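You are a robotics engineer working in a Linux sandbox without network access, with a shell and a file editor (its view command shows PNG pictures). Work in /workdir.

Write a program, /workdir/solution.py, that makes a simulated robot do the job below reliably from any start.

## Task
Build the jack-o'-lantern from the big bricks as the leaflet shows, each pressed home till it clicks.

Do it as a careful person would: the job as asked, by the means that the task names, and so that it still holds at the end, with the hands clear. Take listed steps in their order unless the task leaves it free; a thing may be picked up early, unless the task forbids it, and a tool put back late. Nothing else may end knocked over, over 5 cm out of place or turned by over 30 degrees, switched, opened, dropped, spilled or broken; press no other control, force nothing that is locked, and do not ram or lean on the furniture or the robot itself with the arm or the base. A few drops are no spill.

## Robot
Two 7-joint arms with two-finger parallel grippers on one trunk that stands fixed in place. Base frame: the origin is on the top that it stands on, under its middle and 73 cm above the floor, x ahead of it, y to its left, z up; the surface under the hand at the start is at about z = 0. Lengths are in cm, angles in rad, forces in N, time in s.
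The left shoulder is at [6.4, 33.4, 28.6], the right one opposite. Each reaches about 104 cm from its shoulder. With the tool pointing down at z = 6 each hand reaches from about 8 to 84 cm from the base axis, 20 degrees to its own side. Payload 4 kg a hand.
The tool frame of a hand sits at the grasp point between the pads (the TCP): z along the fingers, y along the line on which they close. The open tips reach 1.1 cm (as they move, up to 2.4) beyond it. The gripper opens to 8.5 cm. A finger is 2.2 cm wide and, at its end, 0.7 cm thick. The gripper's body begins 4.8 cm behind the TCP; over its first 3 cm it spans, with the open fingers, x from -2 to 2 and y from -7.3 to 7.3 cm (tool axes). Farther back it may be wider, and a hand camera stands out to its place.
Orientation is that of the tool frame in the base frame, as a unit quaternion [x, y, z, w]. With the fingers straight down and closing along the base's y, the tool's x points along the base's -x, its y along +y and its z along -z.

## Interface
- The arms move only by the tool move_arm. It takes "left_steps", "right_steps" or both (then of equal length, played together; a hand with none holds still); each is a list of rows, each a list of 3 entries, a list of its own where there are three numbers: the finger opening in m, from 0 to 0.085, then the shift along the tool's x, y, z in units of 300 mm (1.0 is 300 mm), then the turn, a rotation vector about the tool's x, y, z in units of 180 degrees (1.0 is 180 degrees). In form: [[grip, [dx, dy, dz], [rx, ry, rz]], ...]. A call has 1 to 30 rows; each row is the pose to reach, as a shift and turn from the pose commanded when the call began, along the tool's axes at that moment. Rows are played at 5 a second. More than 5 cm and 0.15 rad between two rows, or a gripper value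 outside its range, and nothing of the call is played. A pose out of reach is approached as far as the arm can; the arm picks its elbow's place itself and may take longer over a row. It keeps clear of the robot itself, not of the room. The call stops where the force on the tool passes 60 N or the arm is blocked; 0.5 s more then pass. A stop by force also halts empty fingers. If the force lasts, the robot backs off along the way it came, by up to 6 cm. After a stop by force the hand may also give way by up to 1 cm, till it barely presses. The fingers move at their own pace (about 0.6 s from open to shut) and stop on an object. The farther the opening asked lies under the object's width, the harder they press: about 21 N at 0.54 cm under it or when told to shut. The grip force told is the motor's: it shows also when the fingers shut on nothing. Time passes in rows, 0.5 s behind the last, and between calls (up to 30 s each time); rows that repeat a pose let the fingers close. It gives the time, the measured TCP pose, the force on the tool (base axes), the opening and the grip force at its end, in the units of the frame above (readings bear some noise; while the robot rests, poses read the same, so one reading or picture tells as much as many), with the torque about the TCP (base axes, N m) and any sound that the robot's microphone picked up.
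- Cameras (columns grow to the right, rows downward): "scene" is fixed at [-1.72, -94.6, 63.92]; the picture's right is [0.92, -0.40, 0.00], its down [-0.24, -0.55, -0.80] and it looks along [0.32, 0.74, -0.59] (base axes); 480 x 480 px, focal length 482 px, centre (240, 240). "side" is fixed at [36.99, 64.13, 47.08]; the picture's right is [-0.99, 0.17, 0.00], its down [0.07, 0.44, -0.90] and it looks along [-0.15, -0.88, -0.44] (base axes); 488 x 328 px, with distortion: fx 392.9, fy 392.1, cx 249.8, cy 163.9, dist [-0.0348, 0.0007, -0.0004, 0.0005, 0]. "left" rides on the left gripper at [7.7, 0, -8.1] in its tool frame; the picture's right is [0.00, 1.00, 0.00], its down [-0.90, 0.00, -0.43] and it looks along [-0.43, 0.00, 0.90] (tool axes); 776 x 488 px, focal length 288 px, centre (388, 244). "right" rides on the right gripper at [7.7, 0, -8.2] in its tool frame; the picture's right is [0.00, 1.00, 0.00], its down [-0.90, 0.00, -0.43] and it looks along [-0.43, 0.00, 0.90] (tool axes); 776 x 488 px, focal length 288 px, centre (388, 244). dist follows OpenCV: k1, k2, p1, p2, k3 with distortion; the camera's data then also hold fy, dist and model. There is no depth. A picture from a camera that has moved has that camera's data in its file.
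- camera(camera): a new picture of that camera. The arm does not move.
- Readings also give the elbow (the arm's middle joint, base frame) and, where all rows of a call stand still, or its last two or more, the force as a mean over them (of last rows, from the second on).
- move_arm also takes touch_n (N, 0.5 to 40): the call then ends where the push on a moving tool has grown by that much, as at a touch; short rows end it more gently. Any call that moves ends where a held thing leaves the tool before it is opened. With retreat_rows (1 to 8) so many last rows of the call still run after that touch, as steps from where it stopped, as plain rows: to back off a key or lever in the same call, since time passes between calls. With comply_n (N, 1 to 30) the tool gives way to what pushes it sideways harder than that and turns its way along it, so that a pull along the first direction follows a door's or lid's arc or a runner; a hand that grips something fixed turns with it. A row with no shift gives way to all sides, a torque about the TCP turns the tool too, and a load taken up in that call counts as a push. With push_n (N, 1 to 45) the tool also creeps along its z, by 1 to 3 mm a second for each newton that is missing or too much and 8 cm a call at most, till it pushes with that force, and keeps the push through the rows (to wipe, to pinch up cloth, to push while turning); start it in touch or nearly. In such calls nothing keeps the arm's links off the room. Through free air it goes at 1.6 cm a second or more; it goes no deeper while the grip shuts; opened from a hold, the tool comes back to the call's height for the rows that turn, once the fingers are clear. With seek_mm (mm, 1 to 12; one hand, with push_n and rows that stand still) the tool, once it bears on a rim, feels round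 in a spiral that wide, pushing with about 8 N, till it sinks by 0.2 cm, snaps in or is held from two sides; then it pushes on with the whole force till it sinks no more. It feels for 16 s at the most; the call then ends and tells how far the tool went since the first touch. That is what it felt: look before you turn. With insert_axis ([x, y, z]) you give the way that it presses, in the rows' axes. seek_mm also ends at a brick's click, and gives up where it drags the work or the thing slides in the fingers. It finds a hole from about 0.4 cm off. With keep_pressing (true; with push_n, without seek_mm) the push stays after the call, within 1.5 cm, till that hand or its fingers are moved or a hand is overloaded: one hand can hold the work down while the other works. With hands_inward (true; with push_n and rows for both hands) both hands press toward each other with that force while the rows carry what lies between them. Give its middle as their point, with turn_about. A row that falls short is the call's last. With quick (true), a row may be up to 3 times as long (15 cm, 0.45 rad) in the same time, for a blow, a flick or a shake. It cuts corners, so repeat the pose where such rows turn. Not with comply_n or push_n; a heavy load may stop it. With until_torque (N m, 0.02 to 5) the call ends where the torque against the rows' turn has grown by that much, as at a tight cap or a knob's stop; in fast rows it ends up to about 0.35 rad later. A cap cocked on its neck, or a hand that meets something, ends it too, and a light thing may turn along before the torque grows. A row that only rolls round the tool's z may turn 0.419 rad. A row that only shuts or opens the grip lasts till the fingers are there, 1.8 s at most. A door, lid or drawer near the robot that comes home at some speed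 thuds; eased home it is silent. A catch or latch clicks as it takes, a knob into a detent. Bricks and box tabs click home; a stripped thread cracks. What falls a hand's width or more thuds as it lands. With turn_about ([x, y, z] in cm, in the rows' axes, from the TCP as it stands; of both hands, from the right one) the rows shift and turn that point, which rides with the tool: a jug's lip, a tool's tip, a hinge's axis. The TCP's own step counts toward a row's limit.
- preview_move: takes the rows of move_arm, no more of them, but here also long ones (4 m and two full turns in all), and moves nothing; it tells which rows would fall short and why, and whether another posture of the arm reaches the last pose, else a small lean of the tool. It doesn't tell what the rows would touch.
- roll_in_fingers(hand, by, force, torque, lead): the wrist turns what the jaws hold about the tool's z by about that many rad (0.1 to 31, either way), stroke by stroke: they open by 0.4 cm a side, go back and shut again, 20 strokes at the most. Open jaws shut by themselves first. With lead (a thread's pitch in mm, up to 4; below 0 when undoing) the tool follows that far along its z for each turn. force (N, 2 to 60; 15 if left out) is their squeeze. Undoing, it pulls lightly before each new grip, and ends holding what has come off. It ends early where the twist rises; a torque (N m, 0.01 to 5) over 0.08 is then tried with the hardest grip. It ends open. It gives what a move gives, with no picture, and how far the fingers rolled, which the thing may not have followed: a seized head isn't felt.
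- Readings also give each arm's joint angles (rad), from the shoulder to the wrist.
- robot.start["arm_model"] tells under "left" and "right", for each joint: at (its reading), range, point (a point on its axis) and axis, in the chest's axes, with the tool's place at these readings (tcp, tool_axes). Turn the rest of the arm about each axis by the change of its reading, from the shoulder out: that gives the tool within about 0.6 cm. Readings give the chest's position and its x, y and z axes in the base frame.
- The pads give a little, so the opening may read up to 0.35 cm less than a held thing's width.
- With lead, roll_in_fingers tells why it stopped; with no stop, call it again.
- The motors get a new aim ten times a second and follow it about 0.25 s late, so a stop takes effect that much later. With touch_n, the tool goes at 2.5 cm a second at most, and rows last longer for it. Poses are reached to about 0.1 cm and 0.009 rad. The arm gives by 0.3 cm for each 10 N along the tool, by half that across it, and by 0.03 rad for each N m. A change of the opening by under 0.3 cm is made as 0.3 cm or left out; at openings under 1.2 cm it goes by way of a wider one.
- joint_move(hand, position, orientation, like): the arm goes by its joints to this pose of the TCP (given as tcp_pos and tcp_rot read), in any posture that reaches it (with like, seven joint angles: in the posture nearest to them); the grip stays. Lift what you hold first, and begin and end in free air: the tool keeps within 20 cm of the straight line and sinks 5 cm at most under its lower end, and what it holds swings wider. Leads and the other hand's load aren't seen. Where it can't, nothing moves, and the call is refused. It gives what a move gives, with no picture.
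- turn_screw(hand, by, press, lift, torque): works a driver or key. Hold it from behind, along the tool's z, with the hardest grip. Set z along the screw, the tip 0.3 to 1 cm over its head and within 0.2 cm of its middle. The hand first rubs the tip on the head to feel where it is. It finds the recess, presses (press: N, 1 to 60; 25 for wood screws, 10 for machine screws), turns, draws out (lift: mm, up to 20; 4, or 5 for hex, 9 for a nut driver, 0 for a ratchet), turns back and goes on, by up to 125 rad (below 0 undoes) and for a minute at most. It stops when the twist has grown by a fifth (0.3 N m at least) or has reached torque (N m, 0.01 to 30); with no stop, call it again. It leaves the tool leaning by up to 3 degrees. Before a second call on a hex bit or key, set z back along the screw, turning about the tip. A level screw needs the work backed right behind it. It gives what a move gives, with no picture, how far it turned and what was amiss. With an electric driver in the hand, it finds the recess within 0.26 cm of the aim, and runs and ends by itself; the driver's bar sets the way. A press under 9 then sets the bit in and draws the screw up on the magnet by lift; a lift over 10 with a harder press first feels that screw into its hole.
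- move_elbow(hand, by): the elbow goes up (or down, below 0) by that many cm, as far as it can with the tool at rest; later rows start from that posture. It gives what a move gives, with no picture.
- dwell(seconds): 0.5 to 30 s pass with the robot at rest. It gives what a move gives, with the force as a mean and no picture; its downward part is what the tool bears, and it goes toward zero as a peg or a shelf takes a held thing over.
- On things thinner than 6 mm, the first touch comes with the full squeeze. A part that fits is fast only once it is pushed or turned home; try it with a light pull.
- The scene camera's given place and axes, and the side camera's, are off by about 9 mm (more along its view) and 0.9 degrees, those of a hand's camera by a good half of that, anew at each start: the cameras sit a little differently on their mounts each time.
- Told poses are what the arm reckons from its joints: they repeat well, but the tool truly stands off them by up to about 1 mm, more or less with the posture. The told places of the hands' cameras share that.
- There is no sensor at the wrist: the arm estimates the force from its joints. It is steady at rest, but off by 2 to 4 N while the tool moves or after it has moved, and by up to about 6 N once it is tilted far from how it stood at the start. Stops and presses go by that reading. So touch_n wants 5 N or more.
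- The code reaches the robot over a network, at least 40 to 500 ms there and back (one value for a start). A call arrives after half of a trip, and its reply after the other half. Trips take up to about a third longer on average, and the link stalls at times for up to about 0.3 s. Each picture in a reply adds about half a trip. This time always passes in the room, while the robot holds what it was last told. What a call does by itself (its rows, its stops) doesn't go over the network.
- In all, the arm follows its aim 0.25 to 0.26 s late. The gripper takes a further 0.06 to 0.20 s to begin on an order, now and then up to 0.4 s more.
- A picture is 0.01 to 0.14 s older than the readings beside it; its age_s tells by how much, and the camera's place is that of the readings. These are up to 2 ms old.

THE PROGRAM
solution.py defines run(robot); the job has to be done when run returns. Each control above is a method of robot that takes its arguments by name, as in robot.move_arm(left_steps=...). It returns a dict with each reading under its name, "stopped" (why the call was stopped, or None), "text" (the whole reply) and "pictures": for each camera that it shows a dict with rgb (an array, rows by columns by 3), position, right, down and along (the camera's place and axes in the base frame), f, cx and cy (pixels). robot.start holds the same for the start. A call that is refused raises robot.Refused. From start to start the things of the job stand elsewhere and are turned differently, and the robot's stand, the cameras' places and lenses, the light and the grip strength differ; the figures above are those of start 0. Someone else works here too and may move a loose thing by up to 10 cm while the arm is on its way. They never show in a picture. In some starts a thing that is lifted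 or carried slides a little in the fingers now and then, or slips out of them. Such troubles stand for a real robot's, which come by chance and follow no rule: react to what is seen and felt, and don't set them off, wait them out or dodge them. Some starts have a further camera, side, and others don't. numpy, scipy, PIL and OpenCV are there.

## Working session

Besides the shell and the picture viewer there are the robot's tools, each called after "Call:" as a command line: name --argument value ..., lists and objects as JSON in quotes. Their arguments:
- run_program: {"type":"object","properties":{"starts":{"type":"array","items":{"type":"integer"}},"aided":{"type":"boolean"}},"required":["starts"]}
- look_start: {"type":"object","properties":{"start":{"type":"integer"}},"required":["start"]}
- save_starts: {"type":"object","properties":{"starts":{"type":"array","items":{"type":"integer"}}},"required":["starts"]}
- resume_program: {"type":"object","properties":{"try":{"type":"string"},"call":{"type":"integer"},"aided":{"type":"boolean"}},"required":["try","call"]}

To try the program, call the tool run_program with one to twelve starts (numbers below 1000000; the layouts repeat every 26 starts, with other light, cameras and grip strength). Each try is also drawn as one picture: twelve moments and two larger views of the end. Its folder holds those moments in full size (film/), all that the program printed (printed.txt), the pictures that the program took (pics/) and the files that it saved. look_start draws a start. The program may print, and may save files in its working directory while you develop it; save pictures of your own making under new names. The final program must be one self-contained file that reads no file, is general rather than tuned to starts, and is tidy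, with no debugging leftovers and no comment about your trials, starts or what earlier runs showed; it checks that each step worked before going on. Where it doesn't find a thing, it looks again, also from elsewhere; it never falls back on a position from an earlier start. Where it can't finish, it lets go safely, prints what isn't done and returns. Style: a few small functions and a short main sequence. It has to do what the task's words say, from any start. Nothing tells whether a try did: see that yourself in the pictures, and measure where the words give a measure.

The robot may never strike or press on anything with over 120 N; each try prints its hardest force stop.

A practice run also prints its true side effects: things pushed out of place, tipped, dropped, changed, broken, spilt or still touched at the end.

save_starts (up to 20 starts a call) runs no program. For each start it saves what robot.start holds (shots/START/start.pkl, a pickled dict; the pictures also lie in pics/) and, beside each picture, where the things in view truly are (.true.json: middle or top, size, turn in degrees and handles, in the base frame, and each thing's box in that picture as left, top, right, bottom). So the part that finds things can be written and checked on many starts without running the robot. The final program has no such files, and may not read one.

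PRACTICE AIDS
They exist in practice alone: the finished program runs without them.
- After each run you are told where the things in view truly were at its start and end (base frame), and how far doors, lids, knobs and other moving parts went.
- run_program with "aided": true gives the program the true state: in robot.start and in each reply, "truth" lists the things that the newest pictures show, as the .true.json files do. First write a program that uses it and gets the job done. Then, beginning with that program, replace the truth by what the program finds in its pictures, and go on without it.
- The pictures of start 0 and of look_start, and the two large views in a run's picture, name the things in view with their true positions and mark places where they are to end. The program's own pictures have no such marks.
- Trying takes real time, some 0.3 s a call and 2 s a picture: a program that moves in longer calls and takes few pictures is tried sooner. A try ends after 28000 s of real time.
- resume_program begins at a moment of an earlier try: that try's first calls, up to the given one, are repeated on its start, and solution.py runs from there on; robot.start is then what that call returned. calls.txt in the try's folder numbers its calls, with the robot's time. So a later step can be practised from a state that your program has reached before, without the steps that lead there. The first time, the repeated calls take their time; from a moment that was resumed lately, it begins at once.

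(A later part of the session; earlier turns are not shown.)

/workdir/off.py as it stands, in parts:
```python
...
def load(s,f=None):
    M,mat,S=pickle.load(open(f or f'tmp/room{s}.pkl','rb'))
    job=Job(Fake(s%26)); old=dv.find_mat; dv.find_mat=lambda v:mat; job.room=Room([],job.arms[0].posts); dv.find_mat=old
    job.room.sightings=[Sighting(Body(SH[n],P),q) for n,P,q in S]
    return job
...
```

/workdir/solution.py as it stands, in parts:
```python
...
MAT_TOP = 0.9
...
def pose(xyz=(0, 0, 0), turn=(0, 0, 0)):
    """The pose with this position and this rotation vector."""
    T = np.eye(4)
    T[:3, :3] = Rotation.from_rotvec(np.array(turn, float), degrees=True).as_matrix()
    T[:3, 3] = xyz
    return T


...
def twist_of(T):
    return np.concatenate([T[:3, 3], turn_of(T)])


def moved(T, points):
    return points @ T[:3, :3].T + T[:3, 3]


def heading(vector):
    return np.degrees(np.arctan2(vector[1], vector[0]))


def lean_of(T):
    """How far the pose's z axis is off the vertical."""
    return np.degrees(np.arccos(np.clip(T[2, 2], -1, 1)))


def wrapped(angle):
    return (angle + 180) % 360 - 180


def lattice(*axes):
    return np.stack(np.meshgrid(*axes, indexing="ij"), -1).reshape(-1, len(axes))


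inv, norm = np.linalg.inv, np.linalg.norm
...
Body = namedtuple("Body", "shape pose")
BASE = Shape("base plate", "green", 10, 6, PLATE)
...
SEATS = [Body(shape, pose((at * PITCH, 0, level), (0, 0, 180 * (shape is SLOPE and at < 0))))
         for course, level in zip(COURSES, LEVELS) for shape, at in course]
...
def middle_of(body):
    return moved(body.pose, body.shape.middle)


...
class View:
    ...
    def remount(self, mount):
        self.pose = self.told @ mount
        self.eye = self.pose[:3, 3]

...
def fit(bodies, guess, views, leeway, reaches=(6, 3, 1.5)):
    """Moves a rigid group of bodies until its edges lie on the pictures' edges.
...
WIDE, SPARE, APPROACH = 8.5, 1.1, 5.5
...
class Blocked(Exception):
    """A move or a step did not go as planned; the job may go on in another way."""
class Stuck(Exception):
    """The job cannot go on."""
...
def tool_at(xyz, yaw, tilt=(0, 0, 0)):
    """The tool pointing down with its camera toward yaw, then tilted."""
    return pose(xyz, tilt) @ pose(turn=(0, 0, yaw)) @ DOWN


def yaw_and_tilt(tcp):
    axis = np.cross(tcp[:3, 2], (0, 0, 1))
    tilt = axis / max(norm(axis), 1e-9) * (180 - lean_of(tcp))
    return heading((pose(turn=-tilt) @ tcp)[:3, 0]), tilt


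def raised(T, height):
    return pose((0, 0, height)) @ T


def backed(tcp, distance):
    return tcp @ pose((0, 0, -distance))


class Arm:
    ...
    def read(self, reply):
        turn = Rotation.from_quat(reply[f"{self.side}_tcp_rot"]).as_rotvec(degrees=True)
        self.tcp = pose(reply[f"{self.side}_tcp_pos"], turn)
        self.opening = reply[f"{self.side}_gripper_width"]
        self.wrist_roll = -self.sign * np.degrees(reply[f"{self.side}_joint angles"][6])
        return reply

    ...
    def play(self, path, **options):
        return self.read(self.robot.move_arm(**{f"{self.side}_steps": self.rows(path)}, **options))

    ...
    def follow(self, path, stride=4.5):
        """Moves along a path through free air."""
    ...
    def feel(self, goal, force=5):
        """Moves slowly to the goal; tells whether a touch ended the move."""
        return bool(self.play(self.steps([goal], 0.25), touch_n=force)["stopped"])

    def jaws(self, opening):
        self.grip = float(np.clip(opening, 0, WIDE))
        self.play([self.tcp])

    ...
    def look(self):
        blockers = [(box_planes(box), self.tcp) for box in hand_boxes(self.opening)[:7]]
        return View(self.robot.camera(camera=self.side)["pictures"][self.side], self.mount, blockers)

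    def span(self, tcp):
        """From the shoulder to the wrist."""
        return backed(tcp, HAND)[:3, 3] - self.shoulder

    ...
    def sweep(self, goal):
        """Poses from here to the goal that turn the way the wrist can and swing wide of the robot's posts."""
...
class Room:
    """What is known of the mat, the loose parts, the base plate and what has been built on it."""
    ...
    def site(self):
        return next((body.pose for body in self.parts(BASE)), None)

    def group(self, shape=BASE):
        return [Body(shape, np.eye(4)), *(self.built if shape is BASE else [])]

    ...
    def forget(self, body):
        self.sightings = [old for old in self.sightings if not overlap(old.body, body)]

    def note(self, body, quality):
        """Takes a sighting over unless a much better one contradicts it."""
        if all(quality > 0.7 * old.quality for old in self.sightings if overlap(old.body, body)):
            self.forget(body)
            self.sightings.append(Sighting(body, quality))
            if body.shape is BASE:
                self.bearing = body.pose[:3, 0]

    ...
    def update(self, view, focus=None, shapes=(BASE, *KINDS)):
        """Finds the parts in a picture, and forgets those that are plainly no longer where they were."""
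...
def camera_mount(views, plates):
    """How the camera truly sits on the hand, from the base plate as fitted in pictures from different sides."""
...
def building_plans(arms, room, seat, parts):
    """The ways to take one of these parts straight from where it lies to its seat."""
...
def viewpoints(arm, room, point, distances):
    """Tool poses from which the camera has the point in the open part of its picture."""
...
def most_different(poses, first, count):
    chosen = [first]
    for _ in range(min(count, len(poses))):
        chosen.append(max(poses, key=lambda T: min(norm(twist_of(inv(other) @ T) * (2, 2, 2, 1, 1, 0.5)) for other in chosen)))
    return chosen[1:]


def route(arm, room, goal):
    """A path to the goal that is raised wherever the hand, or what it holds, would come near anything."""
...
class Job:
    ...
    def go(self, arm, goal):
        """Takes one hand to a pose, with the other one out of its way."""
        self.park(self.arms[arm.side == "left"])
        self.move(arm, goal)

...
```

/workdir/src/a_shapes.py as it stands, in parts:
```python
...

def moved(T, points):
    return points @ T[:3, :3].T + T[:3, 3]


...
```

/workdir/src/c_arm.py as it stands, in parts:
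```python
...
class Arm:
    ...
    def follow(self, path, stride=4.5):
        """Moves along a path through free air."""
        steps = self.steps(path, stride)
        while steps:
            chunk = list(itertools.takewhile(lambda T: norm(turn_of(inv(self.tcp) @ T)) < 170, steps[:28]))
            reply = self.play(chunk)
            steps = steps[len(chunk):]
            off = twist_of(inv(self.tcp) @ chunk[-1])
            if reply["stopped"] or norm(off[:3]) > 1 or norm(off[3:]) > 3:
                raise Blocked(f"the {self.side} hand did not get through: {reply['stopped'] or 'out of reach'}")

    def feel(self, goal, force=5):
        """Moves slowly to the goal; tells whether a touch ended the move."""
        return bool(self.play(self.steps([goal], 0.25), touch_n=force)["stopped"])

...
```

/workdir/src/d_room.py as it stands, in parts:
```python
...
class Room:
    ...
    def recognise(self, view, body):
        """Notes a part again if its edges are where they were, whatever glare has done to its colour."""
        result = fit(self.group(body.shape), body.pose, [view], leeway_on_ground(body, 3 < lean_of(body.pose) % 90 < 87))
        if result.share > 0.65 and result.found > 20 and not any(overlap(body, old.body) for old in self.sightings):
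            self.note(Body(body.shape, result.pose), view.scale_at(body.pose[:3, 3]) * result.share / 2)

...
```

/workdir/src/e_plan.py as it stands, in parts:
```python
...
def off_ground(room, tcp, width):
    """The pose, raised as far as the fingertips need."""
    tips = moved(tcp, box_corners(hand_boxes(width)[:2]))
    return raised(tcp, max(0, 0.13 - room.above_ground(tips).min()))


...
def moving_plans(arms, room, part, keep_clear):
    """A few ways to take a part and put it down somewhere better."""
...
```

View /workdir/start0/pics/000_scene.png

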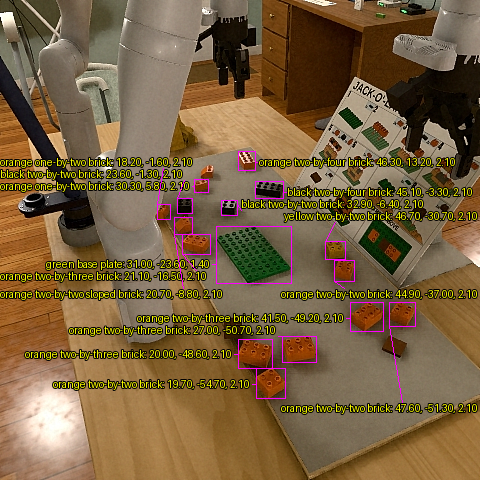

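```bash
cd /workdir && cat > src/f_job.py <<'EOF'


# ---------------------------------------------------------------- the job

def near(a, b, distance, angle):
    off = twist_of(inv(a) @ b)
    return norm(off[:3]) < distance and norm(off[3:]) < angle


def levelled(site):
    return pose((*site[:2, 3], MAT_TOP), (0, 0, heading(site[:3, 0])))


class Job:
    def __init__(self, robot):
        self.arms = [Arm(robot, side) for side in ("left", "right")]
        self.room = None

    def move(self, arm, goal):
        arm.follow(route(arm, self.room, goal) if self.room else arm.sweep(goal))

    def park(self, arm):
        goal = tool_at((20, 68 * arm.sign, 28), 60 * arm.sign)
        if norm(arm.tcp[:3, 3] - goal[:3, 3]) > 3:
            self.move(arm, goal)

    def go(self, arm, goal):
        """Takes one hand to a pose, with the other one out of its way."""
        self.park(self.arms[arm.side == "left"])
        self.move(arm, goal)

    def overview(self, arm):
        arm.grip = WIDE
        for y in (64, 50, 36, 22, 8):
            self.go(arm, tool_at((32, y * arm.sign, 24), 90 * arm.sign))
            yield arm.look()

    def calibrate(self, arm):
        places = most_different(list(viewpoints(arm, self.room, self.room.site()[:3, 3], (13, 20))), arm.tcp, 6)
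        views = []
        for tcp in sorted(places, key=lambda T: wrapped(yaw_and_tilt(T)[0] - heading(arm.span(T)))):
            self.go(arm, tcp)
            views.append(arm.look())
        for _ in range(2):
            mount = camera_mount(self.room, views)
            if mount is not None:
                arm.mount = mount
            for view in views:
                view.remount(arm.mount)

    def get_ready(self):
        for arm in self.arms:
            arm.follow([raised(arm.tcp, 34 - arm.tcp[2, 3])])
            arm.follow(arm.sweep(tool_at((26, 60 * arm.sign, 34), 60 * arm.sign)))
        pictures = [(arm, view) for arm in self.arms for view in self.overview(arm)]
        views = [view for _, view in pictures]
        self.room = Room(views, self.arms[0].posts)
        for view in views:
            self.room.update(view, shapes=[BASE])
        for arm in self.arms[::-1]:
            self.calibrate(arm)
        for arm, view in pictures:
            view.remount(arm.mount)
        self.room = Room(views, self.arms[0].posts)
        for view in views:
            self.room.update(view)

    def choose(self, seat):
        room = self.room
        parts = sorted(room.parts(seat.shape), key=lambda part: min(norm(middle_of(part) - arm.tcp[:3, 3]) for arm in self.arms))
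        plans = list(building_plans(self.arms, room, seat, parts))
        wall = moved(room.site(), lattice(np.arange(-11, 11.1), (-6, 0, 6), [0]))
        for part in parts:
            plans = plans or moving_plans(self.arms, room, part, wall)
        if not plans:
            raise Stuck(f"no {seat.shape.name} can be taken")
        return min(plans, key=lambda plan: plan.cost)

    def fetch(self, seat):
        room, plan = self.room, self.choose(seat)
        for _ in range(8):
            arm = plan.arm
            arm.grip = plan.width + SPARE
            self.go(arm, backed(plan.tcp, APPROACH))
            view = arm.look()
            room.forget(plan.part)
            room.update(view, middle_of(plan.part))
            room.recognise(view, plan.part)
            seen, plan = plan, self.choose(seat)
            if plan.arm is arm and plan.width == seen.width and near(plan.tcp, seen.tcp, 1.5, 20):
                self.take(plan)
                return plan
        raise Blocked("no plan held")

    def take(self, plan):
        arm = plan.arm
        log('take', plan.part.shape.name, middle_of(plan.part).round(1), arm.side, 'move' if plan.goal is not None else '', f'tilt {180 - lean_of(plan.tcp):.0f}') #dbg
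        arm.follow([backed(plan.tcp, 3.5)])
        if arm.feel(plan.tcp, 8):
            raise Blocked("a finger touched something")
        arm.jaws(plan.width - 1.2)
        if abs(arm.opening + 0.1 - plan.width) > 0.4:
            raise Blocked(f"the jaws closed to {arm.opening:.1f} cm")
        self.room.forget(plan.part)
        arm.load = Body(plan.part.shape, plan.hold)
        arm.follow([raised(arm.tcp, 4)])
        self.check_hold(arm, arm.look())

    def check_hold(self, arm, view):
        shape, hold = arm.load
        across = abs(hold[1, :3]) > 0.7
        result = fit([Body(shape, np.eye(4))], arm.tcp @ hold, [view], [*np.where(across, 0.1, 0.3), *np.where(across, 4, 0.7)])
        new = inv(arm.tcp) @ result.pose
        log('  hold', twist_of(inv(hold) @ new).round(2), round(result.share, 2), result.found, arm.opening) #dbg
        arm.load = Body(shape, new)

    def line_up(self, arm, seat):
        room, view = self.room, arm.look()
        self.check_hold(arm, view)
        view.blockers.append((arm.load.shape.planes, arm.tcp @ arm.load.pose))
        result = fit(room.group(), levelled(room.site()), [view], (1, 1, 0.15, 0.4, 0.4, 5))
        log('  site', twist_of(inv(levelled(room.site())) @ result.pose).round(2), round(result.share, 2), result.found) #dbg
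        room.forget(Body(BASE, result.pose))
        room.note(Body(BASE, result.pose), 99)
        return result.pose @ seat.pose @ inv(arm.load.pose)

    def place(self, arm, seat):
        room = self.room
        self.go(arm, raised(room.site() @ seat.pose @ inv(arm.load.pose), 3.2))
        beside = [other.pose[0, 3] for other in room.built if abs(other.pose[2, 3] - seat.pose[2, 3]) < 0.1]
        away = pose(room.site()[:3, 0] * 0.2 * (np.sign(seat.pose[0, 3] - beside[0]) if beside else 0))
        goal = self.line_up(arm, seat)
        arm.follow([away @ raised(goal, 3)])
        if arm.feel(away @ raised(goal, 0.75)):
            log('  touched early') #dbg
        goal = self.line_up(arm, seat)
        arm.play([raised(goal, 0.65)] * 2)
        log('  off', twist_of(inv(raised(goal, 0.65)) @ arm.tcp).round(2)) #dbg
        for force in (8, 14, 20, 28, 36):
            reply = arm.play([arm.tcp] * 3, push_n=force)
            log('  push', force, twist_of(inv(goal) @ arm.tcp).round(2), reply[f'{arm.side}_ft_force'], reply['stopped'], 'click' in reply['text']) #dbg
            if "click" in reply["text"]:
                break
        else:
            reply = arm.play([arm.tcp] * 3, push_n=25, seek_mm=3)
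            log('  seek', twist_of(inv(goal) @ arm.tcp).round(2), reply['text'][:200]) #dbg
        self.let_go(arm)
        room.built.append(seat)

    def let_go(self, arm):
        arm.jaws(arm.opening + 0.9)
        arm.load = None
        arm.follow([backed(arm.tcp, 4)])

    def set_down(self, plan):
        arm = plan.arm
        goal = off_ground(self.room, plan.goal @ plan.hold @ inv(arm.load.pose), plan.width)
        self.go(arm, raised(goal, 2))
        touched = arm.feel(raised(goal, -0.05))
        log('  set down', (arm.tcp @ arm.load.pose)[:3, 3].round(2), touched) #dbg
        self.room.note(Body(arm.load.shape, arm.tcp @ arm.load.pose), 1)
        self.let_go(arm)


def run(robot):
    job = Job(robot)
    job.get_ready()
    for seat in SEATS:
        while True:
            plan = job.fetch(seat)
            if plan.goal is None:
                break
            job.set_down(plan)
        job.place(plan.arm, seat)
    for arm in job.arms:
        job.park(arm)
def log(*a): print(*a) #dbg
np.set_printoptions(suppress=True, linewidth=200) #dbg
EOF
cat > mk.sh <<'EOF'
#!/bin/bash
cd /workdir && cat src/[a-f]_*.py > solution.py && python -c "import ast;ast.parse(open('solution.py').read())" && wc -l solution.py
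EOF
chmod +x mk.sh && ./mk.sh
```

```text
1070 solution.py
```

Call:
run_program --starts '[0]'

```text
start 0: the program crashed; ended at 167 s after 74 calls; force stops 0; side effects: none; picture: runs/010_start0/film.png
truly, at the start (base frame, cm): green base plate middle [31.0, -23.6, 1.4], turned -89.0 degrees; orange two-by-three brick middle [41.5, -49.2, 2.1], turned -165.0 degrees; orange two-by-three brick middle [20.0, -48.6, 2.1], turned 137.0 degrees; orange two-by-two brick middle [19.7, -54.7, 2.1], turned 11.0 degrees; black two-by-four brick middle [45.1, -3.3, 2.1], turned -41.0 degrees; orange two-by-two brick middle [44.9, -37.0, 2.1], turned -45.0 degrees; orange two-by-three brick middle [21.1, -16.5, 2.1], turned 133.0 degrees; yellow two-by-two brick middle [46.7, -30.7, 2.1], turned -16.0 degrees; orange two-by-three brick middle [27.0, -50.7, 2.1], turned 167.0 degrees; orange one-by-two brick middle [30.3, 5.8, 2.1], turned 6.0 degrees; black two-by-two brick middle [32.9, -6.4, 2.1], turned 58.0 degrees; orange two-by-two brick middle [47.6, -51.3, 2.1], turned 120.0 degrees; black two-by-two brick middle [23.6, -1.3, 2.1], turned 69.0 degrees; orange one-by-two brick middle [18.2, -1.6, 2.1], turned 46.0 degrees; orange two-by-two sloped brick middle [20.7, -8.8, 2.1], turned 180.0 degrees; orange two-by-four brick middle [46.3, 13.2, 2.1], turned 81.0 degrees
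truly, at the end (base frame, cm): green base plate middle [31.0, -23.7, 1.4], turned -89.0 degrees; orange two-by-three brick middle [41.5, -49.2, 2.1], turned -165.0 degrees; orange two-by-three brick middle [20.0, -48.6, 2.1], turned 137.0 degrees; orange two-by-two brick middle [19.7, -54.7, 2.1], turned 11.0 degrees; black two-by-four brick middle [45.1, -3.3, 2.1], turned -41.0 degrees; orange two-by-two brick middle [44.9, -37.0, 2.1], turned -45.0 degrees; orange two-by-three brick middle [31.0, -21.3, 2.7], turned 91.0 degrees; yellow two-by-two brick middle [46.7, -30.7, 2.1], turned -16.0 degrees; orange two-by-three brick middle [27.0, -50.7, 2.1], turned 167.0 degrees; orange one-by-two brick middle [30.3, 5.8, 2.1], turned 6.0 degrees; black two-by-two brick middle [32.9, -6.4, 2.1], turned 58.0 degrees; orange two-by-two brick middle [47.6, -51.3, 2.1], turned 120.0 degrees; black two-by-two brick middle [23.6, -1.3, 2.1], turned 69.0 degrees; orange one-by-two brick middle [18.2, -1.6, 2.1], turned 46.0 degrees; orange two-by-two sloped brick middle [20.7, -8.8, 2.1], turned 180.0 degrees; orange two-by-four brick middle [46.3, 13.2, 2.1], turned 81.0 degrees
mount [-0.33  0.51 -0.29  0.3  -0.06  0.04] 6 rms 0.33 level 0.6
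mount [-0.33  0.51 -0.29  0.3  -0.06  0.05] 6 rms 0.34 level 0.6
mount [ 0.47 -0.24 -0.54  0.45 -0.42 -0.07] 6 rms 0.36 level -0.5
mount [ 0.48 -0.24 -0.54  0.46 -0.49  0.05] 6 rms 0.35 level -0.5
take orange 2x3 [ 21.1 -16.5   1.9] left  tilt 0
  hold [-0.08  0.02 -0.03 -0.06  1.12 -0.48] 0.9 106 3.15
  hold [ 0.16  0.02  0.19 -0.06 -1.57  0.27] 0.85 99 3.15
  site [ 0.02 -0.01  0.08 -0.1   0.3  -0.33] 0.95 425
  hold [ 0.    0.02  0.03  0.01  0.33 -0.13] 0.85 100 3.15
  site [ 0.01  0.01  0.11 -0.17  0.3   0.03] 0.93 400
  off [ 0.   -0.01 -0.11  0.06  0.1  -0.03]
  push 8 [ 0.06 -0.04 -0.41  0.14  0.18 -0.03] [1.0, 1.3, 7.8] None False
  push 14 [ 0.07 -0.04 -0.17  0.14  0.18 -0.03] [0.8, 1.0, 10.7] None False
  push 20 [ 0.17 -0.09 -0.08  0.14  0.34  0.14] [-1.2, 4.5, 19.5] None True
Traceback (most recent call last):
  File "solution.py", line 1066, in run
    job.place(plan.arm, seat)
    ~~~~~~~~~^^^^^^^^^^^^^^^^
  File "solution.py", line 1039, in place
    self.let_go(arm)
    ~~~~~~~~~~~^^^^^
  File "solution.py", line 1045, in let_go
    arm.follow([backed(arm.tcp, 4)])
    ~~~~~~~~~~^^^^^^^^^^^^^^^^^^^^^^
  File "solution.py", line 367, in follow
    raise Blocked(f"the {self.side} hand did not get through: {reply['stopped'] or 'out of reach'}")
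<run_path>.Blocked: the left hand did not get through: out of reach
```

View /workdir/runs/010_start0/film.png

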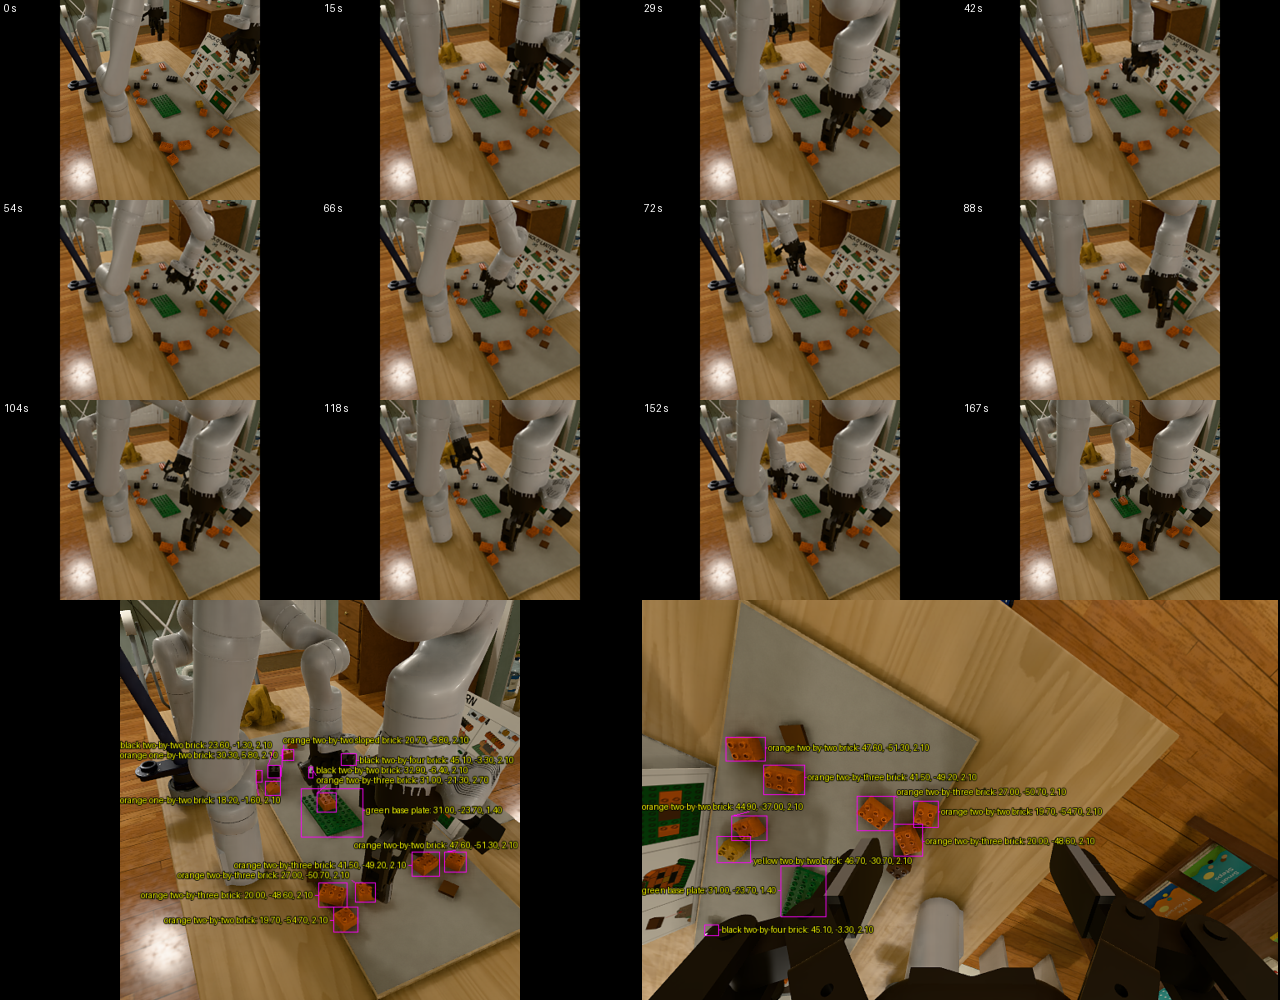

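```bash
cd /workdir && cat > exp2.py <<'EOF'
np.set_printoptions(suppress=True, linewidth=200)
def run(robot):
    arm = Arm(robot, 'left'); arm.grip = 2.0
    T0 = arm.tcp
    def show(tag, r): print(tag, twist_of(inv(T0) @ arm.tcp).round(2), r['left_ft_force'], r['left_gripper_width'], r['stopped'], r['text'][:260].replace('\n', ' | '))
    show('push', arm.play([arm.tcp] * 3, push_n=20))
    arm.grip = 4.05
    show('open', arm.play([arm.tcp]))
    g = backed(arm.tcp, 4)
    show('lift', arm.play([g]))
    show('again', arm.play([g]))
    print(robot.dwell(seconds=0.5)['text'])
EOF
cat src/[a-c]_*.py exp2.py > solution.py
```

```text
(no output)
```

Call:
resume_program --try "010_start0" --call 71

```text
start 0: the program ran to its end; ended at 170 s after 5 calls; force stops 0; side effects: none; picture: runs/011_start0/film.png
truly, at the start (base frame, cm): green base plate middle [31.0, -23.6, 1.4], turned -89.0 degrees; orange two-by-three brick middle [41.5, -49.2, 2.1], turned -165.0 degrees; orange two-by-three brick middle [20.0, -48.6, 2.1], turned 137.0 degrees; orange two-by-two brick middle [19.7, -54.7, 2.1], turned 11.0 degrees; black two-by-four brick middle [45.1, -3.3, 2.1], turned -41.0 degrees; orange two-by-two brick middle [44.9, -37.0, 2.1], turned -45.0 degrees; orange two-by-three brick middle [21.1, -16.5, 2.1], turned 133.0 degrees; yellow two-by-two brick middle [46.7, -30.7, 2.1], turned -16.0 degrees; orange two-by-three brick middle [27.0, -50.7, 2.1], turned 167.0 degrees; orange one-by-two brick middle [30.3, 5.8, 2.1], turned 6.0 degrees; black two-by-two brick middle [32.9, -6.4, 2.1], turned 58.0 degrees; orange two-by-two brick middle [47.6, -51.3, 2.1], turned 120.0 degrees; black two-by-two brick middle [23.6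, -1.3, 2.1], turned 69.0 degrees; orange one-by-two brick middle [18.2, -1.6, 2.1], turned 46.0 degrees; orange two-by-two sloped brick middle [20.7, -8.8, 2.1], turned 180.0 degrees; orange two-by-four brick middle [46.3, 13.2, 2.1], turned 81.0 degrees
truly, at the end (base frame, cm): green base plate middle [31.0, -23.7, 1.4], turned -89.0 degrees; orange two-by-three brick middle [41.5, -49.2, 2.1], turned -165.0 degrees; orange two-by-three brick middle [20.0, -48.6, 2.1], turned 137.0 degrees; orange two-by-two brick middle [19.7, -54.7, 2.1], turned 11.0 degrees; black two-by-four brick middle [45.1, -3.3, 2.1], turned -41.0 degrees; orange two-by-two brick middle [44.9, -37.0, 2.1], turned -45.0 degrees; orange two-by-three brick middle [31.0, -21.3, 2.7], turned 91.0 degrees; yellow two-by-two brick middle [46.7, -30.7, 2.1], turned -16.0 degrees; orange two-by-three brick middle [27.0, -50.7, 2.1], turned 167.0 degrees; orange one-by-two brick middle [30.3, 5.8, 2.1], turned 6.0 degrees; black two-by-two brick middle [32.9, -6.4, 2.1], turned 58.0 degrees; orange two-by-two brick middle [47.6, -51.3, 2.1], turned 120.0 degrees; black two-by-two brick middle [23.6, -1.3, 2.1], turned 69.0 degrees; orange one-by-two brick middle [18.2, -1.6, 2.1], turned 46.0 degrees; orange two-by-two sloped brick middle [20.7, -8.8, 2.1], turned 180.0 degrees; orange two-by-four brick middle [46.3, 13.2, 2.1], turned 81.0 degrees
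push [ 0.06 -0.04  0.1  -0.    0.16  0.16] [-1.2, 4.5, 19.5] 3.15 None clock: 164.8 | left_tcp_pos: [30.97, -21.35, 4.54] | left_tcp_rot: [0.716, -0.698, 0.0, -0.001] | left_ft_force: [-1.2, 4.5, 19.5] | left_mean force: [-0.6, 3.62, 17.24] | left_moment: [0.22, 0.3, 0.03] | left_gripper_width: 3.15 | left_gripper_force: 20.9 | left_joint angles
open [ 0.04 -0.02  0.12 -0.    0.16  0.16] [0.7, 0.9, 0.3] 4.08 None clock: 166.4 | left_tcp_pos: [30.95, -21.33, 4.52] | left_tcp_rot: [0.716, -0.698, 0.0, -0.001] | left_ft_force: [0.7, 0.9, 0.3] | left_mean force: [0.74, 0.71, 0.55] | left_moment: [-0.1, 0.18, 0.03] | left_gripper_width: 4.08 | left_gripper_force: 0.1 | left_joint angles: [
lift [-0.06 -0.01 -2.69 -0.49 -0.01  0.16] [0.6, -1.3, -0.6] 4.08 None clock: 167.3 | left_tcp_pos: [30.93, -21.24, 7.33] | left_tcp_rot: [0.716, -0.698, -0.004, 0.001] | left_ft_force: [0.6, -1.3, -0.6] | left_moment: [0.1, 0.19, -0.01] | left_gripper_width: 4.08 | left_gripper_force: 0.0 | left_joint angles: [1.169, 0.902, 0.07, 1.218, -0.07
again [-0.06  0.04 -3.87 -0.    0.16  0.16] [1.8, 0.0, 0.6] 4.08 None clock: 168.3 | left_tcp_pos: [30.88, -21.25, 8.51] | left_tcp_rot: [0.716, -0.698, 0.0, -0.001] | left_ft_force: [1.8, 0.0, 0.6] | left_moment: [-0.06, 0.17, -0.13] | left_gripper_width: 4.08 | left_gripper_force: 0.1 | left_joint angles: [1.175, 0.883, 0.073, 1.215, -0.063
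clock: 169.6
left_tcp_pos: [30.9, -21.27, 8.52]
left_tcp_rot: [0.716, -0.698, 0.001, -0.001]
left_ft_force: [1.7, 0.0, 0.6]
left_mean force: [1.78, -0.07, 0.65]
left_moment: [-0.06, 0.16, -0.14]
left_gripper_width: 4.08
left_gripper_force: 0.1
left_joint angles: [1.175, 0.883, 0.073, 1.215, -0.063, 1.045, 0.449]
left_elbow: [19.11, 3.19, 55.19]
right_tcp_pos: [19.98, -67.89, 28.05]
right_tcp_rot: [0.866, -0.499, 0.001, -0.001]
right_ft_force: [0.9, 1.8, 0.9]
right_mean force: [1.02, 1.77, 0.82]
right_moment: [-0.29, 0.17, 0.01]
right_gripper_width: 8.52
right_gripper_force: 0.1
right_joint angles: [-0.585, 0.223, 0.757, 1.751, -0.166, 1.234, 0.339]
right_elbow: [13.7, -39.0, 69.49]
chest position: [0.0, -0.01, 28.58]
chest axes: [[1.0, 0.0, 0.0], [0.0, 1.0, 0.0], [0.0, 0.0, 1.0]]
```

```bash
cd /workdir && cat > exp2.py <<'EOF'
np.set_printoptions(suppress=True, linewidth=200)
def run(robot):
    arm = Arm(robot, 'left'); arm.grip = 2.0
    T0 = arm.tcp
    def show(tag, r): print(tag, r['clock'], twist_of(inv(T0) @ arm.tcp).round(2), r['left_ft_force'], r['left_gripper_width'], r['stopped'], [l for l in r['text'].split('\n') if not l.startswith(('left_','right_','chest','clock'))])
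    show('push', arm.play([arm.tcp] * 3, push_n=20))
    arm.grip = 4.05
    show('open', arm.play([arm.tcp]))
    g = backed(arm.tcp, 4)
    show('lift', arm.play([g]))
    show('dwell', arm.read(robot.dwell(seconds=1)))
    show('dwell', arm.read(robot.dwell(seconds=1)))
    g = backed(arm.tcp, 4)
    show('lift', arm.play([g]))
    g = backed(arm.tcp, -4)
    show('down', arm.play([g]))
    g = backed(arm.tcp, 4)
    show('lift2', arm.play([g, g]))
EOF
cat src/[a-c]_*.py exp2.py > solution.py
```

```text
(no output)
```

Call:
resume_program --try "010_start0" --call 71

```text
start 0: the program ran to its end; ended at 174 s after 8 calls; force stops 0; side effects: none; picture: runs/012_start0/film.png
truly, at the start (base frame, cm): green base plate middle [31.0, -23.6, 1.4], turned -89.0 degrees; orange two-by-three brick middle [41.5, -49.2, 2.1], turned -165.0 degrees; orange two-by-three brick middle [20.0, -48.6, 2.1], turned 137.0 degrees; orange two-by-two brick middle [19.7, -54.7, 2.1], turned 11.0 degrees; black two-by-four brick middle [45.1, -3.3, 2.1], turned -41.0 degrees; orange two-by-two brick middle [44.9, -37.0, 2.1], turned -45.0 degrees; orange two-by-three brick middle [21.1, -16.5, 2.1], turned 133.0 degrees; yellow two-by-two brick middle [46.7, -30.7, 2.1], turned -16.0 degrees; orange two-by-three brick middle [27.0, -50.7, 2.1], turned 167.0 degrees; orange one-by-two brick middle [30.3, 5.8, 2.1], turned 6.0 degrees; black two-by-two brick middle [32.9, -6.4, 2.1], turned 58.0 degrees; orange two-by-two brick middle [47.6, -51.3, 2.1], turned 120.0 degrees; black two-by-two brick middle [23.6, -1.3, 2.1], turned 69.0 degrees; orange one-by-two brick middle [18.2, -1.6, 2.1], turned 46.0 degrees; orange two-by-two sloped brick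 middle [20.7, -8.8, 2.1], turned 180.0 degrees; orange two-by-four brick middle [46.3, 13.2, 2.1], turned 81.0 degrees
truly, at the end (base frame, cm): green base plate middle [31.0, -23.7, 1.4], turned -89.0 degrees; orange two-by-three brick middle [41.5, -49.2, 2.1], turned -165.0 degrees; orange two-by-three brick middle [20.0, -48.6, 2.1], turned 137.0 degrees; orange two-by-two brick middle [19.7, -54.7, 2.1], turned 11.0 degrees; black two-by-four brick middle [45.1, -3.3, 2.1], turned -41.0 degrees; orange two-by-two brick middle [44.9, -37.0, 2.1], turned -45.0 degrees; orange two-by-three brick middle [31.0, -21.3, 2.7], turned 91.0 degrees; yellow two-by-two brick middle [46.7, -30.7, 2.1], turned -16.0 degrees; orange two-by-three brick middle [27.0, -50.7, 2.1], turned 167.0 degrees; orange one-by-two brick middle [30.3, 5.8, 2.1], turned 6.0 degrees; black two-by-two brick middle [32.9, -6.4, 2.1], turned 58.0 degrees; orange two-by-two brick middle [47.6, -51.3, 2.1], turned 120.0 degrees; black two-by-two brick middle [23.6, -1.3, 2.1], turned 69.0 degrees; orange one-by-two brick middle [18.2, -1.6, 2.1], turned 46.0 degrees; orange two-by-two sloped brick middle [20.7, -8.8, 2.1], turned 180.0 degrees; orange two-by-four brick middle [46.3, 13.2, 2.1], turned 81.0 degrees
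push 164.8 [ 0.06 -0.04  0.09 -0.    0.16  0.16] [-0.8, 4.4, 18.6] 3.15 None ["left joints allow a turn about the tool's z of: [3.142, -4.014]", 'heard: click']
open 166.4 [ 0.04 -0.02  0.11 -0.    0.16  0.16] [1.9, 0.4, 0.7] 4.08 None ["left joints allow a turn about the tool's z of: [3.142, -4.014]"]
lift 167.3 [-0.05  0.03 -2.69 -0.49 -0.01  0.16] [0.4, -1.2, 0.3] 4.08 None ["left joints allow a turn about the tool's z of: [3.142, -4.014]"]
dwell 169.1 [-0.03  0.03 -2.66 -0.49 -0.01  0.16] [0.4, -0.5, 0.0] 4.08 None []
dwell 170.9 [-0.03  0.03 -2.66 -0.49 -0.01  0.16] [0.5, -0.5, 0.0] 4.08 None []
lift 171.8 [-0.14  0.01 -6.73 -0.49 -0.01  0.16] [2.6, -1.1, 1.3] 4.08 None ["left joints allow a turn about the tool's z of: [3.142, -4.014]"]
down 172.9 [-0.11 -0.01 -2.7  -0.49 -0.01  0.16] [0.9, -1.2, 0.0] 4.08 None ["left joints allow a turn about the tool's z of: [3.142, -4.014]"]
lift2 174.2 [-0.13 -0.09 -6.74 -0.49 -0.01  0.16] [1.6, 0.5, 1.0] 4.08 None ["left joints allow a turn about the tool's z of: [3.142, -4.014]"]
```

```bash
cd /workdir && python - <<'EOF'
import re
p='src/c_arm.py'; s=open(p).read()
old=s[s.index("            reply = self.play(chunk)\n"):s.index("    def feel(")]
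new='''            reply = self.play(chunk)
            steps = steps[len(chunk):]
            if not reply["stopped"] and not near(self.tcp, chunk[-1], 0.3, 1.5):
                reply = self.play(self.steps(chunk[-1:])[:28])
            if reply["stopped"] or not near(self.tcp, chunk[-1], 1, 3):
                raise Blocked(f"the {self.side} hand did not get through: {reply['stopped'] or 'out of reach'}")

'''
s=s.replace(old,new); open(p,'w').write(s)
p='src/f_job.py'; s=open(p).read()
near=s[s.index("def near("):s.index("def levelled")]
s=s.replace(near,''); open(p,'w').write(s)
p='src/a_shapes.py'; s=open(p).read()
s=s.replace("def moved(T, points):",near+"def moved(T, points):"); open(p,'w').write(s)
EOF
./mk.sh
```

```text
1071 solution.py
```

Call:
run_program --starts '[0]'

```text
start 0: the program ran to its end; ended at 907 s after 476 calls; force stops 0; side effects: none; picture: runs/013_start0/film.png
truly, at the start (base frame, cm): green base plate middle [31.0, -23.6, 1.4], turned -89.0 degrees; orange two-by-three brick middle [41.5, -49.2, 2.1], turned -165.0 degrees; orange two-by-three brick middle [20.0, -48.6, 2.1], turned 137.0 degrees; orange two-by-two brick middle [19.7, -54.7, 2.1], turned 11.0 degrees; black two-by-four brick middle [45.1, -3.3, 2.1], turned -41.0 degrees; orange two-by-two brick middle [44.9, -37.0, 2.1], turned -45.0 degrees; orange two-by-three brick middle [21.1, -16.5, 2.1], turned 133.0 degrees; yellow two-by-two brick middle [46.7, -30.7, 2.1], turned -16.0 degrees; orange two-by-three brick middle [27.0, -50.7, 2.1], turned 167.0 degrees; orange one-by-two brick middle [30.3, 5.8, 2.1], turned 6.0 degrees; black two-by-two brick middle [32.9, -6.4, 2.1], turned 58.0 degrees; orange two-by-two brick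 middle [47.6, -51.3, 2.1], turned 120.0 degrees; black two-by-two brick middle [23.6, -1.3, 2.1], turned 69.0 degrees; orange one-by-two brick middle [18.2, -1.6, 2.1], turned 46.0 degrees; orange two-by-two sloped brick middle [20.7, -8.8, 2.1], turned 180.0 degrees; orange two-by-four brick middle [46.3, 13.2, 2.1], turned 81.0 degrees
truly, at the end (base frame, cm): green base plate middle [32.3, -24.5, 1.4], turned -91.0 degrees; orange two-by-three brick middle [32.3, -26.9, 2.7], turned 89.0 degrees; orange two-by-three brick middle [32.2, -28.5, 6.5], turned 89.0 degrees; orange two-by-two brick middle [32.3, -24.5, 8.5], turned -1.0 degrees; black two-by-four brick middle [32.3, -24.5, 4.6], turned -91.0 degrees; orange two-by-two brick middle [32.2, -30.7, 3.5], turned -1.0 degrees; orange two-by-three brick middle [32.4, -22.1, 2.7], turned 89.0 degrees; yellow two-by-two brick middle [32.3, -24.5, 6.6], turned 179.0 degrees; orange two-by-three brick middle [32.4, -20.4, 6.5], turned 89.0 degrees; orange one-by-two brick middle [32.5, -18.8, 8.4], turned -1.0 degrees; black two-by-two brick middle [32.4, -21.2, 8.5], turned -2.0 degrees; orange two-by-two brick middle [32.5, -18.3, 3.5], turned -91.0 degrees; black two-by-two brick middle [32.3, -27.8, 8.5], turned -1.0 degrees; orange one-by-two brick middle [32.2, -30.2, 8.4], turned -1.0 degrees; orange two-by-two sloped brick middle [32.5, -19.6, 10.7], turned 88.0 degrees; orange two-by-four brick middle [32.4, -24.6, 10.8], turned 89.0 degrees
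 0.01 -0.12 -0.25 -0.19 -0.05] 0.55 272
  off [-0.06  0.03 -0.16 -0.2   0.23 -0.22]
  push 8 [-0.05  0.03 -0.81 -0.2   0.23 -0.22] [0.4, 2.5, 4.9] None False
  push 14 [-0.05  0.03 -0.79 -0.2   0.23 -0.22] [-1.4, 1.9, 13.4] None False
  push 20 [-0.06  0.06 -0.56 -0.12 -0.02 -0.22] [-2.0, 1.6, 18.6] None False
  push 28 [-0.03  0.    0.05 -0.12 -0.02 -0.22] [-2.0, 1.6, 19.1] None False
  push 36 [-0.   -0.01  1.04  0.04 -0.02 -0.23] [-0.8, 1.4, 22.0] None False
  seek [ 0.26 -0.02  1.07  0.12  0.06 -0.39] clock: 811.1
left_tcp_pos: [20.06, 67.99, 27.95]
left_tcp_rot: [0.867, 0.498, 0.0, 0.001]
left_ft_force: [0.1, 0.5, 0.5]
left_mean force: [0.05, 0.82, 0.56]
left_moment: [-0.05, -0.06, 0.08]
left_grip
take brown 2x2 [ 18.9 -41.8   1.8] right move tilt 30
  hold [ 0.04  0.05 -0.05 -0.28  0.02 -0.08] 0.91 81 3.15
  set down [ 32.14 -52.35   0.9 ] False
take brown 2x2 [ 32.3 -52.4   1.8] right  tilt 0
  hold [ 0.07 -0.08 -0.07  0.03  0.01 -0.11] 0.9 81 3.15
  hold [-0.08  0.11  0.19 -0.18  1.43 -0.05] 0.81 74 3.15
  site [ 0.02  0.03 -0.04 -0.09 -0.73  0.03] 0.7 442
  touched early
  hold [ 0.03 -0.03 -0.01  0.03 -0.48  0.13] 0.86 78 3.15
  site [-0.02  0.    0.03 -0.02 -0.09  0.06] 0.7 435
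  off [ 0.03  0.02 -0.31 -0.4  -0.08  0.14]
  push 8 [ 0.02  0.02 -0.96 -0.4  -0.08  0.14] [-2.3, 2.8, 8.2] None False
  push 14 [ 0.01  0.03 -0.95 -0.4  -0.08  0.14] [-3.4, 1.8, 13.7] None False
  push 20 [-0.01  0.02 -0.86 -0.4  -0.08  0.14] [-4.6, 1.4, 18.9] None True
take brown tile [ 42.1 -56.4   1.2] right  tilt 0
  hold [ 0.11 -0.02 -0.05  0.02 -0.45 -0.2 ] 0.9 46 3.15
  hold [-0.06  0.02  0.12  0.02  0.98 -0.11] 0.83 43 3.15
  site [ 0.04 -0.   -0.04 -0.11 -0.85 -0.06] 0.67 463
  touched early
  hold [-0.03 -0.    0.05  0.01  0.21 -0.05] 0.94 49 3.15
  site [-0.04  0.03  0.02 -0.19 -0.47  0.02] 0.7 467
  off [ 0.08  0.04 -0.67 -0.02  0.16  0.11]
  push 8 [ 0.04  0.03 -1.31 -0.02  0.16  0.11] [-0.7, 0.9, 7.5] None False
  push 14 [ 0.06  0.04 -1.32 -0.02  0.16  0.11] [-2.4, 0.2, 15.2] None False
  push 20 [ 0.02  0.1  -1.25 -0.18 -0.    0.11] [-2.3, 0.2, 17.8] None False
  push 28 [ 0.07  0.05 -0.7  -0.1  -0.08  0.27] [-3.0, -1.2, 22.2] None False
  push 36 [ 0.06  0.07 -0.66  0.22 -0.09  0.11] [-5.9, 0.0, 35.7] None False
  seek [-0.39  0.05 -0.19 -4.47  0.77 -0.41] clock: 899.9
left_tcp_pos: [20.06, 67.99, 27.95]
left_tcp_rot: [0.867, 0.498, 0.0, 0.001]
left_ft_force: [0.5, 0.7, -1.3]
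left_mean force: [0.57, 0.65, -1.27]
left_moment: [-0.07, 0.0, 0.06]
left_grip
```

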